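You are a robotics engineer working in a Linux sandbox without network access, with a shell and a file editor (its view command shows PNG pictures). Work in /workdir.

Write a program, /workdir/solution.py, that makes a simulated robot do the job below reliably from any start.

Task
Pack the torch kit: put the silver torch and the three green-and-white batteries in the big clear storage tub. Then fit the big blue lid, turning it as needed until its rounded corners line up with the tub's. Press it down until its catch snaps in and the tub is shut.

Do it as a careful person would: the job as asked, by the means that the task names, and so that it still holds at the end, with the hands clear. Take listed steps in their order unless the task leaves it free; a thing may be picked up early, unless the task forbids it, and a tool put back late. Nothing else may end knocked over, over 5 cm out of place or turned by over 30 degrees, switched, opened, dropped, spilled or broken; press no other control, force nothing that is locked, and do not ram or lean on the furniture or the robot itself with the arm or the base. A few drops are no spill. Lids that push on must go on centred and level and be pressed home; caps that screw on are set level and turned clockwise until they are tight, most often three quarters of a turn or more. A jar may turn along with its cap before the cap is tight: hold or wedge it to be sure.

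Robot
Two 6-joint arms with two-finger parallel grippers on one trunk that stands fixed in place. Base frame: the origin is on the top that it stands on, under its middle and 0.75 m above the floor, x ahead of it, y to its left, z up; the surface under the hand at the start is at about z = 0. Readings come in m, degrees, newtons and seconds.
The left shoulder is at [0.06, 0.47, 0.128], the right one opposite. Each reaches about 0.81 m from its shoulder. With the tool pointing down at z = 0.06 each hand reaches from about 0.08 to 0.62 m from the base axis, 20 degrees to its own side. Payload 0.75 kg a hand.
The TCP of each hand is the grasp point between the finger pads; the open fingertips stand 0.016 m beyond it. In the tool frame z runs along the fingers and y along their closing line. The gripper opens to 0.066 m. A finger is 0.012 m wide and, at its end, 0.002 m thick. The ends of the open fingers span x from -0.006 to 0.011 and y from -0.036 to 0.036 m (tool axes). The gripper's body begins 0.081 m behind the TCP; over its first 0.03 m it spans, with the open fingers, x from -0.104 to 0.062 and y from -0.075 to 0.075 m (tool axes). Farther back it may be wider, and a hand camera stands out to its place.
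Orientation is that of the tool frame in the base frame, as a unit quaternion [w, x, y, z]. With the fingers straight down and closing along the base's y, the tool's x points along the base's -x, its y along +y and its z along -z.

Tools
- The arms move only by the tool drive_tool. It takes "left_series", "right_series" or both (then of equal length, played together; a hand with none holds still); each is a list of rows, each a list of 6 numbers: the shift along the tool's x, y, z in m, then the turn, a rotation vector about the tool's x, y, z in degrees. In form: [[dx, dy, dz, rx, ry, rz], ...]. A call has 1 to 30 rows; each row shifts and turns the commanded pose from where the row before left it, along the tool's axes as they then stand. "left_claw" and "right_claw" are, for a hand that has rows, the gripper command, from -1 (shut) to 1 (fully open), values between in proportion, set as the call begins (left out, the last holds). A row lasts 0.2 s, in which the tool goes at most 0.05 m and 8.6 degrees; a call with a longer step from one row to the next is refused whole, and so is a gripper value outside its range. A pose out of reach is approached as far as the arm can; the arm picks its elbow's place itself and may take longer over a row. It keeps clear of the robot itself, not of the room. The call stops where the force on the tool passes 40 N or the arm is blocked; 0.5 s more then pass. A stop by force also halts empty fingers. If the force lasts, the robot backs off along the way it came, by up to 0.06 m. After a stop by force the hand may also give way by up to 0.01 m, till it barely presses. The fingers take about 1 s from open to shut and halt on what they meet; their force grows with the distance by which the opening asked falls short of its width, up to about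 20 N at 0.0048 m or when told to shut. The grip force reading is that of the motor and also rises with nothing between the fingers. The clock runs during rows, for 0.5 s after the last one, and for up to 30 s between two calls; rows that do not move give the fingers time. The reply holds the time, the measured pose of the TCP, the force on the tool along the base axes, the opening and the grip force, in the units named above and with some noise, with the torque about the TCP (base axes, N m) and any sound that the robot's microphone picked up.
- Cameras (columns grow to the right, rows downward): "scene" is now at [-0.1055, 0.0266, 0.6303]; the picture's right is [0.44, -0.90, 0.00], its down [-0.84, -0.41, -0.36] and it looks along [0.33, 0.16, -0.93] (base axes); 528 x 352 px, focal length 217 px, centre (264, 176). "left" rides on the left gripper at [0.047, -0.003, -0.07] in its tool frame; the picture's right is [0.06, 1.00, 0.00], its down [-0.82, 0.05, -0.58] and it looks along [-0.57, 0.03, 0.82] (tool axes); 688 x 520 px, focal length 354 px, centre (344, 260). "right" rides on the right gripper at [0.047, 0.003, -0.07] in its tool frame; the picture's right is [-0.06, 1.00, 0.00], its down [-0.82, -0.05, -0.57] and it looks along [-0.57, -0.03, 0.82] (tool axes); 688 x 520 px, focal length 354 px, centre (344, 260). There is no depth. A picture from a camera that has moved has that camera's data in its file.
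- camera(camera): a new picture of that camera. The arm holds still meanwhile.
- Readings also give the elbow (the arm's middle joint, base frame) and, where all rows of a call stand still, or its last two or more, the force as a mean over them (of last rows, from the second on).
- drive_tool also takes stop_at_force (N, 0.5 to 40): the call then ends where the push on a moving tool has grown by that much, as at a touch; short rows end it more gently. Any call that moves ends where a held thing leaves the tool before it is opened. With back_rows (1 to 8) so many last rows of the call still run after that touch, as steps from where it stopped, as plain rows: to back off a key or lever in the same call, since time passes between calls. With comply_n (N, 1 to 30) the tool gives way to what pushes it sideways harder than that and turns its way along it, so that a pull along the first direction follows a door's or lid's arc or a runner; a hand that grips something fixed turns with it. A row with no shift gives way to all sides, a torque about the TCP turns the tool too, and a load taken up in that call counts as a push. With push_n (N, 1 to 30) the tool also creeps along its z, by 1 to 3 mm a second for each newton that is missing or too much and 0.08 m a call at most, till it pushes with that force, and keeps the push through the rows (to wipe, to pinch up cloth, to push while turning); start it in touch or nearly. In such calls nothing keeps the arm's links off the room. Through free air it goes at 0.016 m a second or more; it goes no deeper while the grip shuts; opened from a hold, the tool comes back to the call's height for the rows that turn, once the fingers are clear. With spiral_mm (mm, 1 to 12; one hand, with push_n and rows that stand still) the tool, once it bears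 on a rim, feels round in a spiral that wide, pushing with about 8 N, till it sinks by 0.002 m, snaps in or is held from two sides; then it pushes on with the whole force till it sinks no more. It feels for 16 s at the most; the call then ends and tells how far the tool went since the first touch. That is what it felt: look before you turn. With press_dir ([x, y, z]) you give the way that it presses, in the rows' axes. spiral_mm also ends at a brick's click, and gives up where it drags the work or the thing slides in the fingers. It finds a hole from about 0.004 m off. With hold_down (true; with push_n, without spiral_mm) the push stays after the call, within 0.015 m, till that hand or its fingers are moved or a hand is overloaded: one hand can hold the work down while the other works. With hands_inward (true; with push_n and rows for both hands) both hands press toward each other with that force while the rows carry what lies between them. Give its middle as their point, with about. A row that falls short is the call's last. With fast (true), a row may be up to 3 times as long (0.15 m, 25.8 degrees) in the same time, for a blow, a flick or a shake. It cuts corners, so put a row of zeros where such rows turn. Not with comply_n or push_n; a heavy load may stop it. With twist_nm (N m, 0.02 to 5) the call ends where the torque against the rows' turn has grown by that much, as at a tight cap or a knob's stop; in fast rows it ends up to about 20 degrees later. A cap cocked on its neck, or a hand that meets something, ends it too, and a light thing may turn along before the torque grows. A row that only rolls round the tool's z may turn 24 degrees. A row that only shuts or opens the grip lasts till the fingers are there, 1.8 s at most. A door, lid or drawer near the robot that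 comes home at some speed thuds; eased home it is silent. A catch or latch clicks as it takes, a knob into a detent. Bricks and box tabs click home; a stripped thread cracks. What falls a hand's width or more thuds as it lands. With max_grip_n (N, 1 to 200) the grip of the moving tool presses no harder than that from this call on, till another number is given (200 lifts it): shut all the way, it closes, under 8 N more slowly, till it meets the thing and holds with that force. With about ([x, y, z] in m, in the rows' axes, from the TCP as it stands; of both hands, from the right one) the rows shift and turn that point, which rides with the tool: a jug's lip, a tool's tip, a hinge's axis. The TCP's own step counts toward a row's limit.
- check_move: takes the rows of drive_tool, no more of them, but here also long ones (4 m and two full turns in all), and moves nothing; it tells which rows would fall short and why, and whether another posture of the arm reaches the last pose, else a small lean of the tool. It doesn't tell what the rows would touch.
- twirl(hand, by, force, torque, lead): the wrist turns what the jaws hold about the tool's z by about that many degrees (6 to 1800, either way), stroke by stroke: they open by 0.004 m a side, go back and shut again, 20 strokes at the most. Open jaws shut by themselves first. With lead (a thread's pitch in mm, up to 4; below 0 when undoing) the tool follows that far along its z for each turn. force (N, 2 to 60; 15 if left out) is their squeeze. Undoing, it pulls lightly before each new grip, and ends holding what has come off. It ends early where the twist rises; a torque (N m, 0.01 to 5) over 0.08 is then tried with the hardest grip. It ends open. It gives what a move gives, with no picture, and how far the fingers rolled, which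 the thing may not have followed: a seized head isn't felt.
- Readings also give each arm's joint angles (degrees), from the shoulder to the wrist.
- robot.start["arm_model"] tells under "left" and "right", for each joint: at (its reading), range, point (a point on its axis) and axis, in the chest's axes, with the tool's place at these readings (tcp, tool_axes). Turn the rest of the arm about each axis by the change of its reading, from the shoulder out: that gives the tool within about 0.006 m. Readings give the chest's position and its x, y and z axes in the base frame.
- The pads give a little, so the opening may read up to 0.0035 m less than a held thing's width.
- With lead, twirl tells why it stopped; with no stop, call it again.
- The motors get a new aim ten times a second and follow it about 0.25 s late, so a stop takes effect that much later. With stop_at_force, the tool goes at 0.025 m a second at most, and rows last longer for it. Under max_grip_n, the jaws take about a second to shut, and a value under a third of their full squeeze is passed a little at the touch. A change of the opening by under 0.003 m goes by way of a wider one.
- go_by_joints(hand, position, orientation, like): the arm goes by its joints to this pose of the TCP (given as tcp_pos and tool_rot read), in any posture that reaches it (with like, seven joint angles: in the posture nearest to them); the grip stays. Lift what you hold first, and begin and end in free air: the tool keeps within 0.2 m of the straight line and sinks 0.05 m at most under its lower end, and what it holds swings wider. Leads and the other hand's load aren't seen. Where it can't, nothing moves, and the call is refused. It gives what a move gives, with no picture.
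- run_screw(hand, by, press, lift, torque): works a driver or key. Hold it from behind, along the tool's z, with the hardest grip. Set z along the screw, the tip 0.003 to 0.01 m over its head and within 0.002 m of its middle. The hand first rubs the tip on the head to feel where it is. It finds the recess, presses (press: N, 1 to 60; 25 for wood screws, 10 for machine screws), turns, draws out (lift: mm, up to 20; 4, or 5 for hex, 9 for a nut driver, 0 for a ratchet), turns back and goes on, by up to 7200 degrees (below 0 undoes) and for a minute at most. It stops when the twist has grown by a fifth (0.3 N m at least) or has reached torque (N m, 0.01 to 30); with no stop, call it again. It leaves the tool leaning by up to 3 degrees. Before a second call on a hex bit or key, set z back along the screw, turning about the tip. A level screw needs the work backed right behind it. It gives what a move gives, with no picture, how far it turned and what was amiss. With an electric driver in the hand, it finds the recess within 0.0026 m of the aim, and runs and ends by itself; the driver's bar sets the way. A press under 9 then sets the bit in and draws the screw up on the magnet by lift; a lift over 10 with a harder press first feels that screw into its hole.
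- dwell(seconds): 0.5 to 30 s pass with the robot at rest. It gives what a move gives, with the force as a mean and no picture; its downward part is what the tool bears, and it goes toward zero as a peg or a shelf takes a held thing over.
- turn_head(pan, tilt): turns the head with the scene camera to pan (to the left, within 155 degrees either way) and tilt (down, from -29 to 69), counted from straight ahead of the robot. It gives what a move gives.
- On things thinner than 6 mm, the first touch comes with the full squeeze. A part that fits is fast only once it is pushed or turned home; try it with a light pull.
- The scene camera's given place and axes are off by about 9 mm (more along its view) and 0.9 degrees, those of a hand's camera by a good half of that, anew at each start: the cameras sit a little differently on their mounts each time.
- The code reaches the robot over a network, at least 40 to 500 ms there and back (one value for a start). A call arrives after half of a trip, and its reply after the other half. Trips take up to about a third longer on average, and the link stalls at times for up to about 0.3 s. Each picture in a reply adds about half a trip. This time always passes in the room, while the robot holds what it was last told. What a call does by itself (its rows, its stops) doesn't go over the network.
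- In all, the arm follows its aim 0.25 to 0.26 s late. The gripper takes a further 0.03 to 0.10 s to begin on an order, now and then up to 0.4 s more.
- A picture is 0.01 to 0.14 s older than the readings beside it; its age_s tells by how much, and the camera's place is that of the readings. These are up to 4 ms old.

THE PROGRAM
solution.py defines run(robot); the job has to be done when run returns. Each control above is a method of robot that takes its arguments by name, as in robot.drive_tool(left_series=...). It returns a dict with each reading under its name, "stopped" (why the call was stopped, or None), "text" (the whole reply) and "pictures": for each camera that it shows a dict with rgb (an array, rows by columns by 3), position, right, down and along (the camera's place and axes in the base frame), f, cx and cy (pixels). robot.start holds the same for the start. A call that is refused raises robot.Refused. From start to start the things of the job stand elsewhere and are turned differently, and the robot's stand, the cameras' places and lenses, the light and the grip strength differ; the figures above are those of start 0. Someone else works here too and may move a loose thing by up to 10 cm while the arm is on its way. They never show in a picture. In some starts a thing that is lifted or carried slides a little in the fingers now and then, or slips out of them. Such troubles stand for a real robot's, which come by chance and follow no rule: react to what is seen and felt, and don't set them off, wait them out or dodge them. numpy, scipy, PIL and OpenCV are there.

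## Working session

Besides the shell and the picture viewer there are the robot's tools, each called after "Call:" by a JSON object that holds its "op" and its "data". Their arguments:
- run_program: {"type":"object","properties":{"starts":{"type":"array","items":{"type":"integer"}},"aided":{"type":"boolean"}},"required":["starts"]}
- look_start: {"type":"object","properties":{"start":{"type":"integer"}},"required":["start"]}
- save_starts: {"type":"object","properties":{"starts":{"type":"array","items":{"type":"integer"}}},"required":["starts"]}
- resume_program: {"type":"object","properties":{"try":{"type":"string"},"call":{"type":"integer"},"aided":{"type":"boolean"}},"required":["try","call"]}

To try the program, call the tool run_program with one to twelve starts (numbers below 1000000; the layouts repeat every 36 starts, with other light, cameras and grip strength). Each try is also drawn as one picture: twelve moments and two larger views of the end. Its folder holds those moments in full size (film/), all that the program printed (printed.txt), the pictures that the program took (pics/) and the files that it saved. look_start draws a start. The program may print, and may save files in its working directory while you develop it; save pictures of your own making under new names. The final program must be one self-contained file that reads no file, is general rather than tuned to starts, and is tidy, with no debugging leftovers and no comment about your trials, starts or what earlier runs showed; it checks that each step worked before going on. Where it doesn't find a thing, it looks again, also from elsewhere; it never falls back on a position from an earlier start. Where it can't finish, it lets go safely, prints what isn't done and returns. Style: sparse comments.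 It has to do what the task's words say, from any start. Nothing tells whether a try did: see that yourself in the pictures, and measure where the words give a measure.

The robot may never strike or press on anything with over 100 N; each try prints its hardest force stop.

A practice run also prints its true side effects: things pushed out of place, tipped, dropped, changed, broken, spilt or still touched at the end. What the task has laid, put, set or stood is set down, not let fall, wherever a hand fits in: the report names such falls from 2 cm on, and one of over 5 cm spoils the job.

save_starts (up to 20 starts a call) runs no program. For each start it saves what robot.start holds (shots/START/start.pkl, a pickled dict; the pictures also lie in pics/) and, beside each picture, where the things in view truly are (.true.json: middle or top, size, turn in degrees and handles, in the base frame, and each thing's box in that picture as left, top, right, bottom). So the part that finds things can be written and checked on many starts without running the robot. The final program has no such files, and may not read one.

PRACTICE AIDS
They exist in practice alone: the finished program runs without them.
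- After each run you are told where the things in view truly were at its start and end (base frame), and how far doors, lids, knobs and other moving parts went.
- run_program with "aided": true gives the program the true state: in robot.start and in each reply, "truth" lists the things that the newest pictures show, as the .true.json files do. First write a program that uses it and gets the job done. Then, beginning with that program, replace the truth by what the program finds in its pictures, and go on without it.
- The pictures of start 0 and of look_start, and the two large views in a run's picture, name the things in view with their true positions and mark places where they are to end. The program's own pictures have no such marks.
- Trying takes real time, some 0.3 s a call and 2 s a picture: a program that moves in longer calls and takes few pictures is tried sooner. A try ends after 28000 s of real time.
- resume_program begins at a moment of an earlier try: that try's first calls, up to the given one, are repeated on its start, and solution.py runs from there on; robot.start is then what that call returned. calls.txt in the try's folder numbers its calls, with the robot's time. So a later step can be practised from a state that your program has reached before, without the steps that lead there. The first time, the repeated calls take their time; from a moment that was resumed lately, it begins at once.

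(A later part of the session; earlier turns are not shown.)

```bash
cd /workdir && cat src/d_arm.py
```

```text
# ---------------------------------------------------------------- motion

# A joint stays behind its aim by its friction; the upper arm's friction and sag grow per metre of stretch.
PLAY, STRETCH_PLAY, STRETCH_SAG = rad([0.25, 0.2, 0.45, 0.2, 0.3, 0.3]), rad(2.2), rad(-4.0)
UPPER_ARM = np.eye(6)[1]
STRETCHED = rad(62)  # With a straighter elbow, the force reading is mostly friction and the arm is soft.
REST = rad([0, -33, 100, 0, 108, 0])


class Trouble(Exception):
    """A step went wrong and may be tried again."""


@contextmanager
def attempt(otherwise):
    try:
        yield
    except (Trouble, ValueError, IndexError) as trouble:
        print(f"{otherwise}: {trouble}")


class Link:
    """Calls the robot, keeps its latest readings and counts the snaps that it hears."""

    def __init__(self, robot):
        self.robot, self.readings, self.snaps = robot, robot.start, 0

    def call(self, control, **arguments):
        try:
            reply = getattr(self.robot, control)(**arguments)
        except self.robot.Refused as refusal:
            raise Trouble(f"{control} was refused: {refusal}")
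        self.snaps += bool(re.search(r"heard:.*(snap|click)", reply["text"]))
        if "time_s" in reply:
            self.readings = reply
        return reply

    def picture(self, eye):
        return Picture(eye, self.call("camera", camera=eye.name)["pictures"][eye.name])


@dataclass
class Station:
    """A pose to work in, the straight way down to it, and a stroke to be made from there."""
    arm: "Arm"
    p: np.ndarray
    r: np.ndarray
    lead: np.ndarray
    stroke: np.ndarray
    cost: float

    @property
    def entry(self):
        return self.arm.linkage.inverse(self.p + self.lead, self.r)

    def above(self, height):
        return self.p + self.lead * height / self.lead[2], self.r


class Arm:
    """Works in true angles, which differ from the readings by the offsets that its camera has revealed."""

    def __init__(self, name, link, room, rng):
        start = link.readings
        self.name, self.link, self.room, self.rng = name, link, room, rng
        self.linkage = Linkage(start["arm_model"][name], np.array(start["chest position"]))
        self.eye = Eye(name, start, self.linkage)
        self.base = BASE + [*self.linkage.shoulder[:2], 0, 0]
        self.aim = self.read
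        self.load = None
        self.margin = 0.035

    @property
    def read(self):
        return self.linkage.inverse(*tool_pose(self.link.readings, self.name))

    @property
    def q(self):
        return self.read + self.eye.error[:6]

    @property
    def pose(self):
        return self.linkage.forward(self.q)

    @property
    def held(self):
        return absolute(self.load, *self.pose)

    @property
    def width(self):
        return self.link.readings[self.name + "_width"]

    def radius(self, points):
        return norm((points - self.linkage.shoulder)[..., :2])

    def spheres(self, q=None):
        """The arm as an obstacle for the other one."""
        q = (self.q if q is None else q)[None]
        hand = np.vstack([finger_spheres(self.width)[::3], PALM, WRIST] + [thing_spheres(t) for t in [self.load] if t])
        links = self.linkage.links(q)[0]
        return np.vstack([np.column_stack([carried(hand, *self.linkage.forward(q))[0], hand[:, 3] + 0.015]),
                          np.column_stack([links, np.full(len(links), LINK + 0.015)])])

    def gaps(self, q, droop=0.0):
        return self.room.gaps(self, q, self.width, self.load, droop=droop)

    def look(self):
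        return self.link.picture(self.eye)

    def rows(self, aims):
        p, r = self.linkage.forward(np.asarray(aims))
        back = np.swapaxes(r[:-1], 1, 2)
        return np.hstack([(back @ np.diff(p, axis=0)[..., None])[..., 0], np.degrees(rotvec(back @ r[1:]))]).tolist()

    def play(self, aims, opening=None, **options):
        if opening is not None:
            options[self.name + "_claw"] = float(2 * opening / OPEN - 1)
        stopped = self.link.call("drive_tool", **{self.name + "_series": self.rows(aims)}, **options)["stopped"]
        self.aim = self.read if stopped else aims[-1]
        if stopped and "as much as was asked" not in stopped:
            raise Trouble(stopped)
        return bool(stopped)

    def drive(self, path, **options):
        """Follows postures, leading each joint by its play. Tells whether a touch ended the move."""
        for first in range(0, len(path), 30):
            part = np.vstack([self.read, path[first:first + 30] - self.eye.error[:6]])
            stretch = self.linkage.stretch(part)[:, None] * UPPER_ARM
            sag, plays = STRETCH_SAG * stretch, PLAY + STRETCH_PLAY * stretch
            slack = [np.clip(self.aim - self.read - sag[0], -plays[0], plays[0])]
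            for step, play in zip(np.diff(part, axis=0), plays[1:]):
                slack.append(np.clip(slack[-1] + 8 * step, -play, play))
            if self.play(part + sag + slack, **options):
                return True
            if self.miss(*self.linkage.forward(part[-1] + self.eye.error[:6])) > 0.04:
                raise Trouble(f"the {self.name} arm fell short")
        return False

    def miss(self, p, r):
        here, axes = self.pose
        return norm(p - here) + 0.1 * norm(rotvec(r @ axes.T))

    def grip(self, opening, rows=5):
        self.play([self.aim] * (rows + 1), opening)

    def settle(self, p, r, within=0.001):
        goal = self.linkage.inverse(p, r)
        for _ in range(4):
            if self.miss(p, r) < within:
                break
            self.drive(np.linspace(self.q, goal, 3)[1:])

    def slide(self, p, r, step=0.005, **options):
        """Moves the tool along a straight line."""
        here, axes = self.pose
        count = int(max(norm(p - here), 0.25 * norm(rotvec(r @ axes.T))) / step) + 1
        return self.drive(self.linkage.inverse(*line(here, axes, p, r, np.arange(1, count + 1) / count)), **options)

    def lower(self, p, r, step=0.005, force=20):
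        """Slides down until something resists. Friction also trips the force stop, so a firmer step tests each stop."""
        def stopped(goal, step, force):
            return self.slide(goal, r, step, **{"stop_at_force": force} if self.q[2] > STRETCHED else {})

        while stopped(p, step, force):
            here, least = self.pose[0], np.interp(self.radius(p), [0.25, 0.5], [0.005, 0.009])
            probe = (p - here) * min(1, np.clip(0.4, least / norm(p - here), 2 * least / norm(p - here)))
            stopped(here + probe, 0.002, 26)
            if probe[2] > -0.003 or self.pose[0][2] - here[2] > 0.4 * probe[2]:
                self.relax()
                break
        return self.pose[0][2] - p[2]

    def relax(self):
        if self.miss(*self.linkage.forward(self.aim + self.eye.error[:6])) > 0.001:
            self.play(np.linspace(self.aim, self.read, 3))

    def touch(self, p, r):
        """Comes to rest on a surface that is expected at a pose. Tells how much higher it lies."""
        short = self.lower(p - 0.003 * UP, r, 0.002, 13) - 0.003
        self.relax()
        return short

    def centre(self, p, r):
        """Makes good what the fingertips have skidded on the table. Tells how far they still are from a pose."""
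        if norm((self.pose[0] - p)[:2]) > 0.0035:
            self.settle(np.array([*p[:2], self.pose[0][2]]), r, 0.003)
        return norm((self.pose[0] - p)[:2])

    def press(self, force):
        """Leans straight down until the force has grown by so much, then eases off."""
        start, (p, r) = self.aim, self.linkage.forward(self.aim)
        if not self.play(self.linkage.inverse(p - np.arange(0, 0.04, 0.002)[:, None] * UP, r), stop_at_force=force):
            self.play(np.linspace(self.aim, start, 6))

    def sweep(self, states, to_angles, step):
        """Goes through waypoints, easing into and out of each."""
        path = []
        for a, b in zip(states, states[1:]):
            p, r = self.linkage.forward(to_angles(np.linspace(a, b, 20)))
            turns = norm(rotvec(np.swapaxes(r[:-1], 1, 2) @ r[1:]))
            count = int(1.5 * 19 * np.maximum(norm(np.diff(p, axis=0)), 0.28 * turns).max() / step) + 2
            shares = np.arange(1, count + 1)[:, None] / count
            if norm(b - a) > 1e-9:
                path.append(to_angles(a + (b - a) * shares ** 2 * (3 - 2 * shares)))
        if path:
            self.drive(np.vstack(path))

    def go(self, goal):
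        for droop in (1.0, 0.6, 0.3, 0.0) if self.load else (0.0,):
            way = route(self.q, goal, partial(self.gaps, droop=droop), JOINT_SCALE, self.margin, self.rng)
            if way:
                return self.sweep([self.q, *way], lambda q: q, 0.025 if self.load else 0.036)
        raise Trouble(f"no free way for the {self.name} arm")

    def level_angles(self, load, states):
        """Postures that hold a load level at states of x, y, z and yaw."""
        r = turn("z", states[..., 3]) @ load.r.T
        return self.linkage.inverse(states[..., :3] - r @ load.p, r)

    def level_route(self, load, start, goal, ignore=()):
        """Waypoints on which a load stays level between two of its poses."""
        def gaps(states):
            return self.room.gaps(self, self.level_angles(load, states), 0.02, load, ignore)

        yaw = yaw_of(start.r)
        ends = np.array([[*start.p, yaw], [*goal.p, yaw + wrap(yaw_of(goal.r) - yaw)]])
        able = np.delete(gaps(ends), TO_WALL, 1).min() > -0.004
        way = able and route(*ends, gaps, LEVEL_SCALE, self.margin, self.rng)
        return way and [ends[0], *way]

    def carry(self, goal):
        way = self.level_route(self.load, self.held, goal)
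        if not way:
            raise Trouble(f"no free way for the {self.load.kind.name}")
        self.slide(*self.linkage.forward(self.level_angles(self.load, way[0])))
        self.sweep(way, lambda states: self.level_angles(self.load, states), 0.015)

    def holding(self, goal):
        """The tool pose that puts the load at a pose."""
        r = goal.r @ self.load.r.T
        return goal.p - r @ self.load.p, r

    def rise(self, least=0.0):
        """Goes straight up, as far as there is room, until whatever may hang from the fingers would clear the tub."""
        p, r = self.pose
        height = max(TUB_TOP + 0.03 + (self.load.kind.hang + self.load.kind.half_width if self.load else 0.03), least)
        path = self.linkage.inverse(p + np.arange(0, max(height - p[2], 0.001), 0.012)[:, None] * UP, r)
        gaps = self.gaps(path)
        free = np.cumprod((gaps > np.minimum(gaps[0] - 0.003, self.margin)).all(1)).astype(bool)
        self.drive(path[free][1:])

    def rest(self):
        if norm((self.q - REST) * JOINT_SCALE) > 0.02:
            self.go(REST)

    def reaches(self, station, opening):
        """Asks the robot whether its own body leaves room for a station near its base."""
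        if self.radius(station.p) > 0.19:
            return True
        if abs(self.width - opening) > 0.004:
            self.grip(opening)
        work = self.linkage.inverse(station.p - 0.003 * UP + np.linspace(0, station.stroke, 6), station.r)
        rows = self.rows(np.vstack([np.linspace(self.q, station.entry, 6), work]) - self.eye.error[:6])
        last_short = re.search(r"(\d+) \(row", self.link.call("check_move", **{self.name + "_series": rows})["text"])
        return not last_short or int(last_short[1]) < 6

    def stations(self, p, r, lead, cost, opening, load=None, ignore=(), keep=120, stroke=0.0):
        """Those of many poses that are free along their leads and a stroke, the cheapest and roomiest first."""
        def crowding(gaps):
            return np.where(gaps.min(-1) > 0.002, (3 * ramp(gaps, COMFORT, 0.002) ** 2).sum(-1), np.inf)

        def gaps(q):
            return self.room.gaps(self, q, opening, load, ignore, on_table=True)

        lead, stroke = np.broadcast_to(lead, p.shape), np.broadcast_to(stroke, p.shape)
        q, entry = self.linkage.inverse(p, r), self.linkage.inverse(p + lead, r)
        cost = cost + 2 * ramp(entry[:, 2], rad(60), rad(30))
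        able = np.flatnonzero(np.minimum(self.linkage.spare(q), self.linkage.spare(entry)) > -0.04)
        able = able[np.argsort(cost[able])[:25 * keep]]
        if not len(able):
            return []
        rough = cost[able] + crowding(gaps(q[able]))
        found = []
        for i in able[np.argsort(rough)[:min(keep, np.isfinite(rough).sum())]]:
            shifts = np.vstack([np.linspace(0, way, 9) for way in (lead[i], stroke[i]) if way.any()])
            tight = crowding(gaps(self.linkage.inverse(p[i] + shifts, r[i])).min(0))
            travel = 0.5 * norm((entry[i] - self.q) * JOINT_SCALE)
            found.append(Station(self, p[i], r[i], lead[i], stroke[i], cost[i] + tight + travel))
        return sorted((station for station in found if np.isfinite(station.cost)), key=lambda s: s.cost)

    def viewpoints(self, target, distances, slants, ignore=()):
        """Free postures from which the camera sees a point above the fingertips, and how clear each view is."""
        azimuth, spin, slant, distance = self.rng.uniform(
            [-np.pi, -np.pi, rad(slants[0]), distances[0]], [np.pi, np.pi, rad(slants[1]), distances[1]], (2500, 4)).T
        frame = turn("z", azimuth) @ turn("y", slant)
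        r = frame @ turn("z", spin) @ DOWN @ turn("y", rad(16))
        away = distance[:, None] * frame[..., 2]
        q = self.linkage.inverse(target + away - r @ self.eye.mount[0], r)
        keep = np.flatnonzero(self.linkage.spare(q) > 0.03)
        if len(keep):
            keep = keep[self.gaps(q[keep]).min(1) > self.margin]
        sight = target + np.linspace(0.15, 0.9, 8)[:, None] * away[keep, None]
        return q[keep], self.room.distances(sight, self, ignore)[..., 1:].min((1, 2), initial=1)

    def view(self, target, distances, slants, ignore=(), near=None):
        """Takes a picture of a point from a posture near the present or the given one."""
        q, clear = self.viewpoints(target, distances, slants, ignore)
        if not len(q):
            raise Trouble(f"no viewpoint for the {self.name} camera")
        travel = norm((q - (self.q if near is None else near)) * JOINT_SCALE)
        askew = self.linkage.forward(q)[1][:, 2, 1] ** 2
        self.go(q[np.argmin(travel + askew + 0.3 * ramp(clear, 0.04, 0))])
        return self.look()
```

View /workdir/runs/047_start147/film.png

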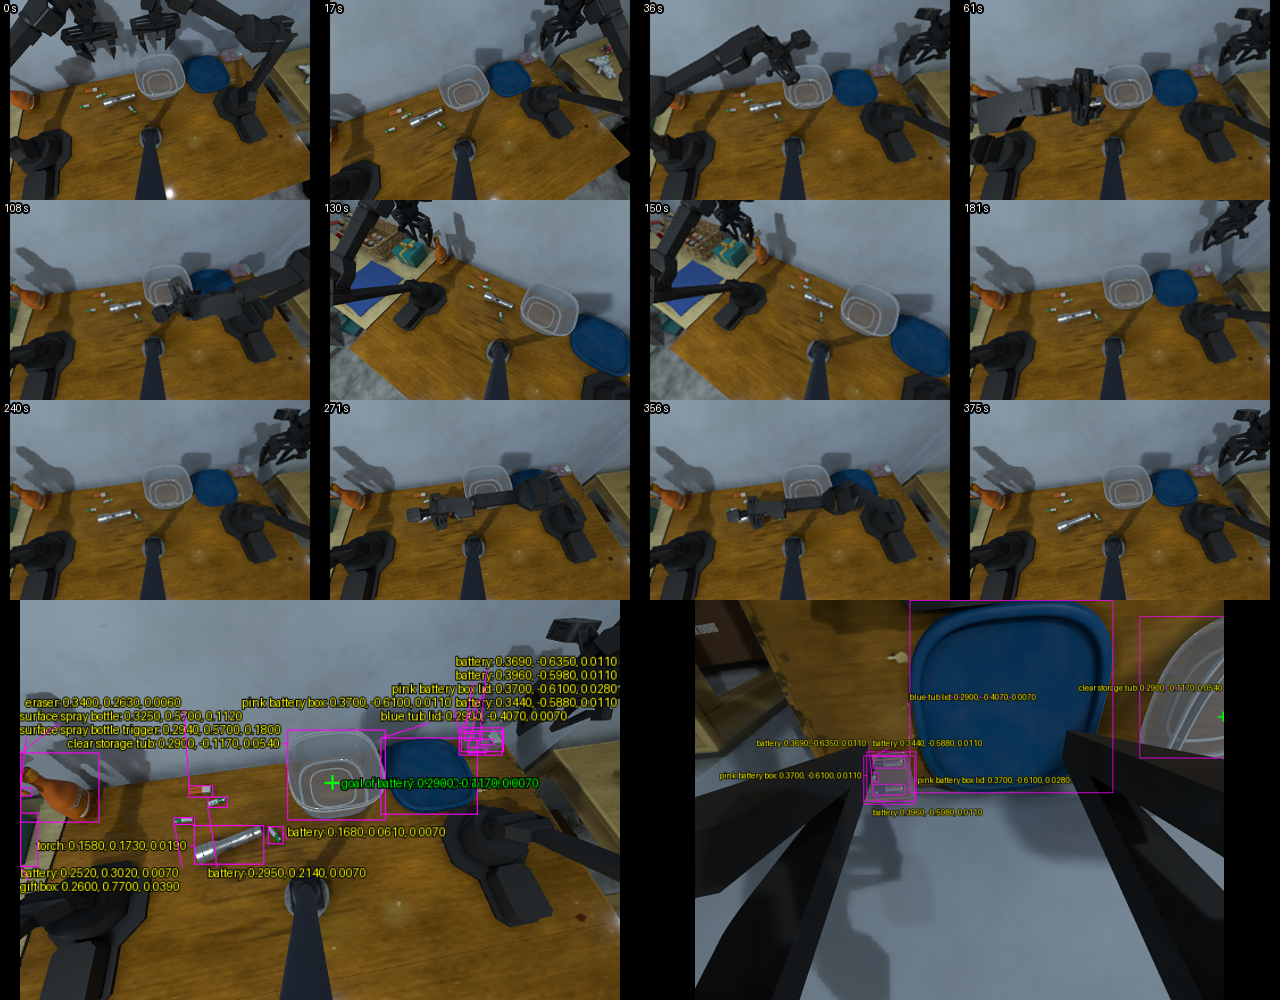

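```bash
cd /workdir && sed -n 1,420p src/f_job.py
```

```text
# ---------------------------------------------------------------- the job

KIT = Counter({TORCH: 1, BATTERY: 3})
CRAMPED = 0.14


class Survey:
    """Finds the things and keeps track of them."""

    def __init__(self, robot):
        self.link, self.room, self.rng = Link(robot), Room(), np.random.default_rng(1)
        self.arms = self.room.arms = [Arm(name, self.link, self.room, self.rng) for name in ("left", "right")]
        self.head, self.facing = Eye("scene", robot.start), None
        self.sightings, self.landmarks, self.rejected = [], {}, []

    def overview(self, y):
        pan = round(np.degrees(np.arctan2(y, 0.55)) / 5) * 5
        if self.facing is None or abs(pan - self.facing) > 5:
            self.link.call("turn_head", pan=float(pan), tilt=62.0)
            self.facing = pan
        return self.link.picture(self.head)

    def use(self, arm):
        for other in self.arms:
            if other is not arm:
                other.rest()
        return arm

    def closest(self, point):
        return min(self.arms, key=lambda arm: arm.radius(point))

    def other(self, arm):
        return self.arms[arm is self.arms[0]]

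    def tour(self, by_hand=True):
        """Pictures of the table with the middle and reach of what each covers: by the head, then by the hands."""
        self.use(None)
        for y in (0.3, -0.25, 0.0):
            yield self.overview(y), np.array([0.17, y, 0]), np.array([0.25, 0.36, 0])
        for y, x in product((0.3, 0.45, 0.15, 0.58, 0.0, -0.2, -0.4), (0.3, 0.14, 0.0)) if by_hand else ():
            target = np.array([min(x, self.room.wall - 0.1), y, 0])
            with attempt("A view was left out"):
                yield self.use(self.closest(target)).view(target, (0.25, 0.36), (0, 40)), target, 0.16

    def find(self, kind):
        """The tub or the lid, anywhere on the table."""
        for picture, middle, reach in self.tour():
            for rough in search(picture, kind, middle - reach, middle + reach)[:1]:
                thing = fit(rough, [picture], 0.02, rad(5), upright=True)
                if thing.score > 60:
                    return thing
        raise Trouble(f"the {kind.name} was not found")

    def map_table(self):
        pictures = [self.overview(y) for y in (-0.25, 0.3)]
        self.room.wall = wall_in(pictures) or self.room.wall
        self.room.clutter = [spheres for picture in pictures for spheres in clutter_in(picture, self.room.wall)]

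    def get_bearings(self):
        """Keeps high over the unknown table until the arms are calibrated and the things are found."""
        room = self.room
        room.wall, room.level = max((arm.spheres() @ [1, 0, 0, 1]).max() for arm in self.arms), 0.23
        room.tub = self.find(TUB)
        self.map_table()
        room.level = TUB_TOP
        self.learn(self.overview(room.tub.p[1]))
        for arm in self.arms:
            self.calibrate(self.use(arm))
        self.use(None)
        self.check_tub([self.overview(room.tub.p[1])])
        room.lid = self.find(LID)
        self.map_table()
        room.level = 0.0

    def calibrate(self, arm):
        """Views the tub from many postures, to learn where a hand and its camera truly are."""
        postures, weights = [], np.array([1.5, 2.5, 1.5, 1, 1, 0.8])
        for slant in np.minimum(np.arange(20, 150, 8), 52):
            q, clear = arm.viewpoints(self.room.tub.p + 0.05 * UP, (0.27, 0.42), (0, slant), [self.room.tub])
            if not len(q):
                continue
            novelty = cdist(q * weights, postures * weights).min(1).clip(0, 1.6) if postures else 0
            postures.append(q[np.argmax(novelty - 1.5 * norm((q - arm.q) * JOINT_SCALE) + ramp(clear, 0, 0.06))])
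            with attempt("A view was left out"):
                arm.go(postures[-1])
                if self.learn(arm.look()) >= 7:
                    arm.margin = 0.02
                    return
        raise Trouble(f"the views of the {arm.name} camera do not agree")

    def learn(self, picture):
        """Adds a view of the tub to the calibration. Tells how many views of that camera agree with it."""
        seen = sight_tub(picture, self.room.tub, self.rng)
        if picture.eye is not self.head and norm(seen.p - self.room.tub.p) > 0.006:
            overview = self.overview(self.room.tub.p[1])
            if self.check_tub([overview], 0.006):
                self.learn(overview)
        self.sightings.append(Sighting(picture, seen, self.room.tub))
        calibrate(self.sightings)
        own = [each for each in self.sightings if each.picture.eye is picture.eye]
        for each in own:
            each.seen = max(each.seen, fit(each.landmark, [each.picture], 0.02, rad(5)), key=lambda seen: seen.score)
        calibrate(self.sightings)
        return sum(each.sound and norm(each.seen.p - each.landmark.p) < 0.004 for each in own)

    def check_tub(self, pictures, least=0.0, covered=False):
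        """Brings the tub and its contents up to date if it has moved by more than a little; tells by how much."""
        old, new = self.room.tub, sight(self.room.tub, pictures)
        if new.score < 60:
            if covered:
                return 0.0
            raise Trouble("the tub is not seen where it was")
        twist = yaw_of(old.r.T @ new.r)
        moved = norm(new.p - old.p) + 0.08 * abs(twist)
        if moved <= least:
            return 0.0
        for thing in self.packed():
            thing.p, thing.r = new.p + turn("z", twist) @ (thing.p - old.p), turn("z", twist) @ thing.r
        self.room.tub = Thing(TUB, new.p * [1, 1, 0], turn("z", yaw_of(old.r) + twist), new.score)
        return moved

    def tub_has_gone(self):
        return self.check_tub([self.overview(self.room.tub.p[1])], 0.012, covered=True)

    def in_tub(self, thing):
        return girth(*((thing.p - self.room.tub.p) @ self.room.tub.r)[:2]) < 0.097

    def on_table(self, thing):
        return thing.p[0] < self.room.wall - 0.025 and abs(thing.p[1]) < UNSURVEYED and not self.in_tub(thing)

    def packed(self, kind=None):
        return [thing for thing in self.room.things if self.in_tub(thing) and kind in (None, thing.kind)]

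    def missing(self):
        return KIT - Counter(thing.kind for thing in self.packed())

    def loose(self):
        return [thing for thing in self.room.things if not self.in_tub(thing) and thing.kind in self.missing()]

    def strays(self, picture, middle, reach):
        """The torches and batteries that a picture shows on the table and that are not known yet."""
        known = [(thing, 0.8 * thing.kind.half_length) for thing in self.room.things]
        known += [(thing, 0.02) for thing in self.rejected if picture.eye is self.head]
        return [thing for kind in KIT for thing in spot(picture, kind, middle, reach) if self.on_table(thing)
                and all(norm(thing.p - other.p) > apart for other, apart in known if other.kind is kind)]

    def unfound(self):
        return self.missing() - Counter(thing.kind for thing in self.loose())

    def find_kit(self, by_hand):
        for view in self.tour(by_hand):
            for thing in sorted(self.strays(*view), key=lambda thing: -thing.score):
                if thing.kind in self.unfound():
                    self.room.adopt(thing)
            if not self.unfound():
                return

    def examine(self, thing, picture):
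        """Updates a thing from a close picture, or forgets it. Views that differ a little refine the calibration."""
        others = [other for other in self.room.things if other is not thing and other.kind is thing.kind]
        found = [seen for seen in spot(picture, thing.kind, thing.p, 0.12) if self.on_table(seen)
                 and all(norm(seen.p - other.p) > min(0.02, norm(seen.p - thing.p)) for other in others)]
        if not found:
            self.room.forget(thing)
            self.rejected.append(thing)
            raise Trouble(f"no {thing.kind.name} where one was expected")
        seen = max(found, key=lambda seen: seen.score - 3 * norm(seen.p - thing.p))
        same = thing in self.landmarks and norm(seen.p - thing.p) < 0.028 \
            and abs(wrap(yaw_of(seen.r) - yaw_of(thing.r), np.pi)) < rad(12)
        if not same:
            self.landmarks[thing] = lying(seen)
        # A flat view tells little about the distance.
        ray = (seen.p - picture.position) / norm(seen.p - picture.position)
        across = np.cross(ray, UP) / norm(ray[:2])
        upward, trust = np.cross(across, ray), ramp(-ray[2], 0.5, 0.8)
        seen.information = np.pad(np.outer(across, across) + trust ** 2 * np.outer(upward, upward),
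                                  (0, 3)) / (0.1 * thing.kind.half_width) ** 2
        self.sightings.append(Sighting(picture, seen, self.landmarks[thing]))
        if same:
            calibrate(self.sightings)
        seen, away = self.sightings[-1].seen, np.cross(UP, across)
        ray = seen.p - picture.position
        hit = picture.position + ray * (thing.kind.height - picture.position[2]) / ray[2]
        thing.p = hit + (1 - trust) * ((self.landmarks[thing].p - hit) @ away) * away
        thing.r, thing.score = turn("z", yaw_of(seen.r)), seen.score

    def take_stock(self, picture):
        """Updates the tub's contents from a picture. Gives those laid there that it does not show.

        What was not laid there, but may have fallen in, has to show more plainly."""
        hidden = []
        for kind, count in KIT.items():
            laid = self.packed(kind)
            found = spot(picture, SEEN_IN_TUB[kind], self.room.tub.p, 0.09, TUB_FLOOR)
            for seen in [replace(seen, kind=kind) for seen in found if self.in_tub(seen)][:count]:
                match = min(laid, key=lambda thing: norm(thing.p - seen.p), default=None)
                laid = [thing for thing in laid if thing is not match]
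                if norm(match.p - seen.p) > 0.35 * kind.half_length if match else seen.score > 0.5:
                    self.room.forget(match)
                    self.room.put(seen)
            hidden += laid
        return hidden

    def look_into_tub(self):
        """Gives the things laid in the tub that none of several views shows."""
        arm, least = self.use(self.closest(self.room.tub.p)), None
        for slants in ((0, 20), (15, 30), (0, 30)):
            elsewhere = None if least is None else arm.q + self.rng.normal(0, 0.8, 6)
            picture = arm.view(self.room.tub.p, (0.3, 0.38), slants, [self.room.tub, *self.packed()], elsewhere)
            self.check_tub([picture], 0.005)
            hidden = self.take_stock(picture)
            least = hidden if least is None else min(hidden, least, key=len)
            if not hidden and not self.missing():
                break
        return least

    def locate_lid(self):
        """Finds the lid however it lies: on the table, on the tub or leaning against it."""
        self.use(None)
        overview, guesses = self.overview(self.room.lid.p[1]), []
        for lift in (0.0, 0.05, LID_SEAT):
            guesses += search(overview, LID, np.array([0, -0.6]), np.array([0.4, 0.6]), 2, lift, 0.6)[:1]
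        if not guesses:
            raise Trouble("the lid was not found")
        lid = self.room.lid = tumbled(guesses, [overview], self.rng)
        arm = self.closest(lid.p)
        arm.grip(0.01, 1)
        with self.room.expecting([[(*lid.p, 0.16)]]):
            picture = arm.view(lid.p, (0.36, 0.45), (0, 45), [lid])
        lid = tumbled([lid, *guesses], [overview, picture], self.rng)
        self.room.lid = lying(lid) if lid.p[2] < 0.012 else lid
        self.check_tub([overview, picture], 0.008, covered=True)


class Job(Survey):
    def __init__(self, robot):
        super().__init__(robot)
        self.tries, self.taken, self.low_side = Counter(), None, 0
        self.checked = self.lid_handled = self.closed = False

    # ---- handling

    def enter(self, station):
        """Goes to a station's entry. Beside the tub it stops above the rim first, to see that the tub has stayed."""
        arm, p = station.arm, station.p + station.lead
        hover = arm.linkage.inverse(p + max(TUB_TOP + 0.04 - p[2], 0) * UP, station.r)
        above, there = arm.gaps(np.array([hover, arm.linkage.inverse(station.p, station.r)]))
        beside = there[TO_TUB] < 0.1
        for q in [hover] * bool(beside and above.min() > 0.012) + [station.entry]:
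            arm.go(q)
            if beside and self.tub_has_gone():
                raise Trouble("the tub has been moved")

    def close_on(self, grip, opening):
        """Goes down until the fingertips touch, narrows the jaws, touches again and closes them."""
        station, arm = grip.station, grip.station.arm
        arm.lower(*station.above(0.02))
        arm.settle(*station.above(0.018), 0.004)
        arm.lower(*station.above(0.005), 0.003)
        for width in (min(grip.width + 0.007, OPEN), opening):
            if arm.touch(station.p, station.r) > 0.008:
                raise Trouble("the fingers came down on something")
            if grip.load.kind is BATTERY and arm.centre(station.p, station.r) > 0.008:
                raise Trouble("the fingers did not get to the battery")
            arm.grip(width)

    def take(self, grip):
        station, arm = grip.station, grip.station.arm
        self.close_on(grip, 0.0)
        if not -0.005 < arm.width - grip.width < 0.004:
            raise Trouble(f"the fingers missed the {grip.load.kind.name}")
        arm.load = grip.load
        self.room.forget(grip.thing)
        self.taken = replace(grip, station=replace(station, p=arm.pose[0] + station.stroke, r=arm.pose[1]))
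        if station.stroke.any():
            arm.slide(self.taken.station.p + 0.004 * UP, station.r, 0.004)
        arm.slide(self.taken.station.above(0.05)[0], station.r, 0.007)

    def land(self, arm, p, r, early=0.014):
        """Lowers the load until it touches, which it may do early if it hangs lower than it was taken."""
        if arm.lower(p + 0.006 * UP, r) > early:
            raise Trouble("something is in the way")
        arm.touch(p, r)
        if arm.width < EMPTY:
            raise Trouble(f"the {arm.load.kind.name} has left the fingers")

    def let_go(self, arm):
        laid = arm.held
        arm.grip(min(arm.width + (0.016 if laid.kind is LID else 0.012), OPEN), 4)
        arm.load = None
        self.room.put(laid)

    def check_hold(self, arm, picture):
        self.low_side = swung(picture, arm.load, *arm.pose)
        if self.low_side:
            raise Trouble("the torch has swung down in the fingers")

    def swing_down(self, arm):
        """Sets the low end of a hanging torch on the table and swings the hand round it. Gives the pose to end in."""
        taken, axis = self.taken, self.taken.load.r[:, 0]
        side = self.low_side or np.sign(axis[0])
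        slid = replace(taken, load=replace(taken.load, p=0.06 * side * np.sign(axis[0]) * axis))
        for span in (0.04, 0.12):
            for place in places(slid, taken.thing.p * [1, 1, 0], span, [0.17], run=0.12 * side)[:1]:
                arm.go(place.entry)
                run = place.lead * [1, 1, 0]
                height = 0.07 + arm.lower(place.p + run + 0.07 * UP, place.r, force=14)
                for along, up in ((0.55, 0.96), (0.23, 0.85), (0.0, 0.68)):
                    arm.slide(place.p + along * run + up * height * UP, place.r, 0.004)
                return place.p, place.r
        return None

    def put_back(self, arm):
        p, r, kind = self.taken.station.p, self.taken.station.r, arm.load.kind
        if kind is LID:
            arm.rise(arm.pose[0][2] + LID_CARRY - arm.held.p[2])
            arm.load = self.taken.load
            arm.carry(absolute(arm.load, p + 0.12 * UP, r))
        else:
            arm.rise()
            if kind is BATTERY and (place := self.clearing(self.taken)):
                p, r = place.p, place.r
                arm.go(place.entry)
            elif kind is TORCH and (end := self.swing_down(arm)):
                p, r = end
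            else:
                arm.go(arm.linkage.inverse(p + 0.06 * UP, r))
        arm.lower(p + 0.006 * UP, r)
        if arm.touch(p, r) > 0.05 and self.tries["put back"] < 3:
            self.tries["put back"] += 1
            raise Trouble(f"the {kind.name} has not come down")
        self.let_go(arm)
        arm.slide(arm.pose[0] + 0.04 * UP, r)

    def recover(self):
        """Empties the hands and takes them up."""
        self.link.call("dwell", seconds=1.0)
        for arm in self.arms:
            if arm.load and arm.width < EMPTY:
                fallen, arm.load = lying(arm.held), None
                if fallen.kind is LID or not self.in_tub(fallen):
                    self.room.put(fallen)
            if arm.load:
                self.put_back(arm)
            elif arm.pose[0][2] < 0.13:
                arm.grip(min(arm.width + 0.012, OPEN), 4)
            arm.rise()

    def insist(self, step, done, tries):
        upset = False
        for _ in range(tries):
            with attempt("Setback"):
                if upset:
                    self.recover()
                upset = True
                step()
                upset = False
                if done():
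                    return True
        return False

    # ---- packing

    def destination(self, grip):
        """A place in the tub, or else one on the table from which the other arm can go on."""
        room, arm, thing = self.room, grip.station.arm, grip.thing
        floor = room.tub.p + TUB_FLOOR * UP
        span, lifts = (0.014, (0.27, 0.235, 0.2, 0.17, 0.135)) if thing.kind is TORCH else (0.066, (0.145, 0.13))
        found = places(grip, floor, span, lifts)[:1]
        if not found and thing.kind is TORCH:
            found = places(grip, floor, span, lifts, ignore=self.packed())[:1]
        heir = self.closest(room.tub.p)
        if not (found and found[0].cost < 3.5) and heir is not arm and heir.radius(thing.p) > 0.58:
            between = np.array([0.17, room.tub.p[1] + 0.14 * np.sign(thing.p[1] - room.tub.p[1]), 0])
            found += [place for place in places(grip, between, 0.08, [0.07, 0.035 + thing.kind.hang], heir)
                      if not self.in_tub(place) and heir.radius(place.p) < 0.57][:1]
        return min(found, key=lambda place: place.cost, default=None)

    def clearing(self, grip):
        """A place on the table where a hand can take a battery at any lean."""
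        arm = grip.station.arm
        x, y = grid(np.arange(0.1, 0.3, 0.02), np.arange(0.2, 0.4, 0.02) * np.sign(arm.linkage.shoulder[1]))
        spots = np.column_stack([x, y, 0 * x])
        space = self.room.distances(spots + 0.05 * UP, arm, [grip.thing]).min(1)
        return next(iter(places(grip, spots[space.argmax()], 0.01, [0.07])), None)

    def plan_move(self, thing, destination):
        """The grip on a thing and the place for it that are the easiest together, if there are any."""
        options = [grip for arm in self.arms for grip in grips(arm, thing, STYLES[thing.kind])]
        best, least, tried = None, np.inf, {arm: set() for arm in self.arms}
        for grip in sorted(options, key=lambda grip: grip.station.cost):
            station, arm = grip.station, grip.station.arm
            key = grip.width, *np.round(grip.load.r[:, 0], 1)
            if least < station.cost + 1:
                break
            if len(tried[arm]) < (5 if best else 20) and key not in tried[arm] and arm.reaches(station, grip.opening):
                tried[arm].add(key)
                place = destination(grip)
                if place and station.cost + place.cost < least:
                    best, least = (grip, place), station.cost + place.cost
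        return best

    def plan_drag(self, battery):
        arm = self.closest(battery.p)
        outward = (battery.p - arm.linkage.shoulder) * [1, 1, 0] / arm.radius(battery.p)
        for veer in rad([0, -35, 35]):
            options = grips(arm, battery, STYLES[BATTERY], 0.035 * turn("z", veer) @ outward)
            for grip in sorted(options, key=lambda grip: grip.station.cost)[:10]:
                if arm.reaches(grip.station, grip.opening):
                    return grip
        return None

    def plan_shove(self, battery, helpers):
        """A grip on one end of another battery and a shove with it, if there are any."""
        arm, holds = self.closest(battery.p), {}
        for helper in helpers:
            for grip in sorted(grips(arm, helper, BY_ONE_END), key=lambda grip: grip.station.cost):
                holds.setdefault((*np.round(np.abs(grip.load.p), 3), grip.load.p[0] > 0), grip)
```

```bash
cd /workdir && sed -n '421,$p' src/f_job.py; sed -n '150,$p' runs/047_start147/calls.txt | tr '\n' ';'
```

```text
        options = [(grip, shove) for grip in holds.values() if grip.load.p[2] > 0.006
                   for shove in shoves(grip, battery)[:3]]
        for grip, shove in sorted(options, key=lambda pair: pair[0].station.cost + pair[1].cost)[:12]:
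            if arm.reaches(shove, grip.width) and arm.reaches(grip.station, grip.opening):
                return grip, shove
        return None

    def inspect(self, thing, station=None):
        """Looks closely at a thing: with the nearest hand, or from near a station with the hand that goes there."""
        arm = self.use(station.arm if station else self.closest(thing.p))
        arm.grip(OPEN, 1)
        distances = (0.28, 0.36) if thing.kind is TORCH else (0.14, 0.24) if station else (0.17, 0.28)
        for _ in range(2):
            picture = arm.view(thing.p, distances, (0, 40), [thing], station and station.entry)
            self.examine(thing, picture)
            if picture.covers(thing.p + np.outer([-1.1, 1.1], thing.kind.half_length * thing.r[:, 0])).all():
                break
            del self.landmarks[thing]
        return arm

    def approach(self, grip):
        """Goes to the entry of a grip and corrects it by what the hand sees from there."""
        arm, thing = self.use(grip.station.arm), grip.thing
        arm.grip(grip.opening, 3)
        self.enter(grip.station)
        picture = arm.look()
        if thing.kind is BATTERY:
            self.examine(thing, picture)
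        elif agreement(picture, thing) < 0.3:
            raise Trouble("the torch is not under the hand")
        grip, moved = grip.following(thing)
        if moved > 0.009:
            raise Trouble(f"the {thing.kind.name} is not under the hand")
        return grip

    def shove(self, battery, grip, shove):
        """Pushes a battery out with another one from where the robot lets no finger go."""
        self.inspect(grip.thing)
        self.inspect(battery, shove)
        plan = self.plan_shove(battery, [grip.thing])
        if not plan:
            raise Trouble("no way to push the battery out")
        (grip, shove), arm = plan, shove.arm
        self.take(self.approach(grip))
        arm.go(shove.entry)
        arm.lower(*shove.above(0.02))
        arm.settle(*shove.above(0.015), 0.003)
        self.land(arm, shove.p, shove.r)
        p = np.array([*shove.p[:2], arm.pose[0][2] + 0.001])
        arm.settle(p, shove.r, 0.002)
        battery.p = battery.p + 0.6 * shove.stroke
        arm.slide(p + shove.stroke, shove.r, 0.003)
        arm.slide(p + shove.stroke + 0.7 * shove.lead, shove.r)
        self.put_back(arm)

    def drag(self, battery, grip):
        """Draws a battery out along the table with a light pinch that would not bear it."""
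        self.inspect(battery, grip.station)
        grip = self.plan_drag(battery)
        if not grip:
            raise Trouble("no way to draw the battery out")
        self.close_on(self.approach(grip), grip.width - 0.002)
        arm, stroke = grip.station.arm, grip.station.stroke
        battery.p = battery.p + stroke
        arm.slide(arm.pose[0] + stroke + 0.001 * UP, arm.pose[1], 0.004)
        arm.grip(min(grip.width + 0.012, OPEN), 4)
        arm.slide(arm.pose[0] + 0.05 * UP, arm.pose[1])

    def extricate(self, battery):
        """Works on a battery that lies by an arm's base, if it is hard to take there. Tells whether it did."""
        plan, tries = self.plan_move(battery, self.destination), self.tries
        if plan and plan[0].station.cost + tries[battery, "take"] < 2.8:
            tries[battery, "take"] += 1
            return False
        helpers = [thing for thing in self.loose() if thing.kind is BATTERY and thing is not battery]
        grip, plan = self.plan_drag(battery), self.plan_shove(battery, helpers)
        costs = {"shove": plan[1].cost if plan else np.inf, "drag": grip.station.cost + 1 if grip else np.inf,
                 "clear": 9 + 20 * tries[battery, "clear"] if helpers else np.inf, "take": 25}
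        way = min(costs, key=lambda way: costs[way] + 1.5 * tries[battery, way])
        tries[battery, way] += 1
        if way == "shove":
            self.shove(battery, *plan)
        elif way == "drag":
            self.drag(battery, grip)
        elif way == "clear":
            helper = max(helpers, key=lambda thing: self.closest(thing.p).radius(thing.p))
            self.move(helper, self.inspect(helper), self.clearing)
        return way != "take"

    def move(self, thing, seen_by, destination):
        plan = self.plan_move(thing, destination)
        if plan and plan[0].station.arm is not seen_by:
            self.inspect(thing, plan[0].station)
            plan = self.plan_move(thing, destination)
        if not plan:
            raise Trouble(f"no way to move the {thing.kind.name}")
        self.take(self.approach(plan[0]))
        self.lay(*plan, destination)

    def descend(self, place):
        """Brings the load down to just above its place. Tells whether the tub has stayed where it was meanwhile."""
        arm = place.arm
        arm.rise()
        if arm.load.kind is TORCH:
            self.check_hold(arm, arm.look())
        arm.go(place.entry)
        picture = arm.look()
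        if self.check_tub([picture, self.overview(self.room.tub.p[1])], 0.005):
            return False
        if arm.load.kind is TORCH:
            self.check_hold(arm, picture)
        for height in (0.125, 0.08, 0.035):
            if height < place.lead[2] - 0.025:
                short = arm.lower(*place.above(height))
                if height > 0.05 and self.tub_has_gone():
                    return False
                if short > 0.02:
                    raise Trouble("something is in the way")
        return True

    def lay(self, grip, place, destination):
        arm = place.arm
        for _ in range(4):
            if self.descend(place):
                self.land(arm, place.p, place.r, 0.038)
                self.let_go(arm)
                return arm.slide(place.p + place.lead, place.r, 0.01)
            place = destination(grip)
            if not place:
                raise Trouble(f"no place for the {grip.thing.kind.name}")
        raise Trouble("the tub does not stay in place")

    def cramped(self, thing):
        return thing.kind is BATTERY and self.closest(thing.p).radius(thing.p) < CRAMPED

    def rank(self, thing):
        """The torch goes first, then the batteries by an arm's base from the outermost on, then the easiest others."""
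        arm = self.closest(thing.p)
        if thing.kind is TORCH or self.cramped(thing):
            return -arm.radius(thing.p) - (thing.kind is TORCH)
        return min((grip.station.cost for grip in grips(arm, thing, STYLES[BATTERY])), default=np.inf)

    def stow(self, thing):
        self.landmarks.clear()
        arm = self.inspect(thing)
        if not (self.cramped(thing) and self.extricate(thing)):
            self.move(thing, arm, self.destination)

    def pack(self):
        """One step of the packing. While a battery is cramped, the one most in the open is kept to push it with."""
        if self.unfound():
            self.find_kit(by_hand=False)
        order = sorted(self.loose(), key=self.rank)
        if order:
            kept = any(map(self.cramped, order)) and max(order, key=lambda thing: self.closest(thing.p).radius(thing.p)
                                                         * (thing.kind is BATTERY))
            thing = min(order, key=lambda thing: self.tries[thing] // 4 + 2 * (thing is kept))
            self.tries[thing] += 1
            self.stow(thing)
        elif self.missing():
            if self.tries:
                self.look_into_tub()
            if self.missing():
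                self.find_kit(by_hand=True)
        else:
            for thing in self.look_into_tub():
                if any(stray.kind is thing.kind for view in self.tour(False) for stray in self.strays(*view)):
                    self.room.forget(thing)
            self.checked = not self.missing()

    # ---- the lid

    def plan_lid(self, candidates):
        """A pinch on the lid and a way to hold it on the tub, with a free way between them."""
        options = [(grip, seat) for grip in candidates for seat in seats(grip, self.room.tub)]
        for grip, seat in sorted(options, key=lambda pair: pair[0].station.cost + pair[1].cost)[:12]:
            ends = [replace(end, p=end.p * [1, 1, 0] + LID_CARRY * UP)
                    for end in (grip.thing, absolute(grip.load, seat.p, seat.r))]
            if seat.arm.level_route(grip.load, *ends, [grip.thing]) \
                    and (seat.arm.load or seat.arm.reaches(grip.station, grip.opening)):
                return grip, seat
        raise Trouble("no way to bring the lid onto the tub")

    def watch(self, arm, expected=()):
        """Puts a hand where its camera sees the tub from the side, clear of what will come there."""
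        room = self.room
        arm.grip(0.01, 1)
        with room.expecting(expected):
            for slants in ((48, 62), (30, 50)):
                with attempt("A view was left out"):
                    return arm.view(room.tub.p + 0.08 * UP, (0.33, 0.43), slants, [room.tub, room.lid])
        raise Trouble("no view of the tub")

    def reference(self, picture):
        """The tub as the hand that looks on sees it, errors of its camera included."""
        self.check_tub([picture, self.overview(self.room.tub.p[1])], 0.005, covered=True)
        return fit(self.room.tub, [picture], 0.005, rad(1), (6, 4, 3, 2, 2))

    def make_room(self, least):
        """Draws the open tub a little away from the wall if that leaves less than a gap for the lid."""
        room = self.room
        self.use(None)
        self.check_tub([self.overview(room.tub.p[1])], 0.002)
        gap = room.wall - (ring(*LID_RINGS[0]) @ room.tub.r.T + room.tub.p)[:, 0].max()
        stations = [each for arm in self.arms for each in hooks(arm, room.tub, 0.012 - gap)] if gap < least else []
        if stations:
            station = min(stations, key=lambda station: station.cost)
            arm = station.arm
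            arm.grip(0.002, 3)
            arm.go(station.entry)
            arm.lower(station.p, station.r)
            arm.slide(station.p + station.stroke, station.r, 0.003)
            arm.slide(station.p, station.r)
            arm.slide(station.p + station.lead, station.r, 0.008)
            self.look_into_tub()

    def pinch(self, grip):
        room, arm = self.room, grip.station.arm
        arm.grip(grip.opening, 3)
        self.enter(grip.station)
        room.lid = sight(room.lid, [arm.look(), self.overview(room.lid.p[1])], room.lid.p[2] < 0.005)
        grip, moved = grip.following(room.lid)
        if room.lid.score < 50 or moved > 0.013:
            raise Trouble("the lid is not under the hand")
        self.take(grip)
        self.link.snaps = 0

    def sight_held(self, arm, pictures):
        """Brings up to date how the lid hangs in the hand."""
        lid = sight(arm.held, pictures, upright=False)
        if lid.score < 45 * len(pictures):
            lid = tumbled([lid, arm.held], pictures, self.rng)
        if lid.score < 30:
            raise Trouble("the lid is not seen in the hand")
        arm.load = relative(lid, *arm.pose)

    def steer(self, arm, tub, height, tolerance):
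        """Brings the lid to a height above the tub as the other hand sees both. Fails if the tub has moved."""
        for count in range(6):
            arm.settle(*arm.holding(over(tub, arm.held, height)), tolerance / 2)
            picture = self.other(arm).look()
            self.sight_held(arm, [picture])
            if height > 0.125 and self.check_tub([picture, self.overview(tub.p[1])], 0.009, covered=True):
                return False
            aside, askew = misfit(tub, arm.held, height)
            if aside < tolerance and askew < tolerance + 0.002:
                break
            if count > 1 and max(aside, askew) > 0.008:
                raise Trouble("the lid does not follow the hand")
        return True

    def seat(self, arm, tub):
        """Lowers the lid until its groove takes the tub's rim, aiming a little differently each time."""
        for aside in (0.0, 0.0015, 0.0015, 0.002):
            aim = replace(tub, p=tub.p + aside * heading(self.rng.uniform(0, 2 * np.pi)))
            self.steer(arm, aim, 0.113, 0.0013)
            arm.settle(*arm.holding(over(aim, arm.held, 0.108)), 0.001)
            self.land(arm, *arm.holding(over(aim, arm.held, LID_SEAT)))
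            if sight(arm.held, [self.other(arm).look()], upright=False).p[2] - tub.p[2] < LID_SEAT + 0.003:
                break
        self.let_go(arm)
        arm.slide(arm.pose[0] + 0.05 * UP, arm.pose[1], 0.008)

    def fit_lid(self):
        grip, seat = self.plan_lid([grip for arm in self.arms for grip in pinches(arm, self.room.lid)])
        arm, observer = seat.arm, self.other(seat.arm)
        arm.rest()
        tub = self.reference(self.watch(observer, [arm.spheres(q) for q in (seat.entry, grip.station.entry)]))
        self.pinch(grip)
        for _ in range(4):
            arm.slide(arm.pose[0] + (LID_CARRY - arm.held.p[2]) * UP, arm.pose[1], 0.008)
            self.sight_held(arm, [arm.look(), self.overview(arm.held.p[1])])
            arm.carry(over(self.room.tub, absolute(grip.load, seat.p, seat.r), LID_CARRY))
            if tub.score < 120:
                tub = self.reference(observer.look())
            if self.steer(arm, tub, LID_CARRY, 0.02) and self.steer(arm, tub, 0.13, 0.004):
                self.seat(arm, tub)
                self.room.lid = sight(self.room.lid, [observer.look()], upright=False)
                return
            grip, seat = self.plan_lid([replace(grip, thing=arm.held, load=arm.load)])
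            tub = self.reference(self.watch(observer, [arm.spheres(seat.entry)]))
        raise Trouble("the tub does not stay in place")

    def press_lid(self):
        room = self.room
        middle = room.lid.p + LID_PANEL * UP
        stations = [station for arm in self.arms for station in presses(arm, room.lid, room.tub, middle)]
        if not stations:
            raise Trouble("no way to press on the lid")
        station = min(stations, key=lambda station: station.cost)
        arm = self.use(station.arm)
        arm.grip(0.002, 3)
        arm.go(station.entry)
        arm.lower(*station.above(0.006))
        arm.touch(station.p, station.r)
        for force in (22, 32):
            arm.press(force)
            if self.link.snaps:
                break
        arm.slide(*station.above(0.05), 0.008)
        room.lid = sight(room.lid, [self.watch(arm)], upright=False)

    def shut(self):
        room = self.room
        if self.lid_handled:
            self.locate_lid()
        if norm((room.lid.p - room.tub.p)[:2]) > 0.23:
            self.make_room(0.009 if self.lid_handled else 0.004)
        self.lid_handled = True
        if not self.link.snaps or misfit(room.tub, room.lid, LID_SEAT)[0] > 0.03:
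            self.fit_lid()
        if misfit(room.tub, room.lid, LID_SEAT)[0] < 0.012 or self.link.snaps:
            self.press_lid()
            self.closed = self.link.snaps > 0 and misfit(room.tub, room.lid, LID_SEAT)[1] < 0.007


def run(robot):
    job = Job(robot)
    if job.insist(job.get_bearings, lambda: True, 2) and job.insist(job.pack, lambda: job.checked, 30):
        job.link.snaps = 0
        job.insist(job.shut, lambda: job.closed, 8)
    with attempt("Could not let go"):
        job.recover()
    with attempt("Could not park the arms"):
        job.use(None)
    for kind, count in (job.missing() if job.room.tub else KIT).items():
        print(f"Not done: {count} x {kind.name} not in the tub")
    print("The tub is shut." if job.closed else "Not done: the tub is not shut")
150 325.9 s dwell;151 327.2 s drive_tool;152 328.9 s dwell;153 330.2 s drive_tool;154 331.9 s dwell;155 333.2 s drive_tool;156 334.8 s dwell;157 336.2 s drive_tool;158 337.8 s dwell;159 339.1 s drive_tool;160 340.8 s dwell;161 342.1 s drive_tool;162 343.7 s dwell;163 345.1 s drive_tool;164 346.7 s dwell;165 348.1 s drive_tool;166 349.7 s dwell;167 351.1 s drive_tool;168 352.7 s dwell;169 354.0 s drive_tool;170 355.6 s dwell;171 357.0 s drive_tool;172 358.6 s dwell;173 360.0 s drive_tool;174 361.6 s dwell;175 363.0 s drive_tool;176 369.9 s drive_tool;177 375.1 s drive_tool;
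```

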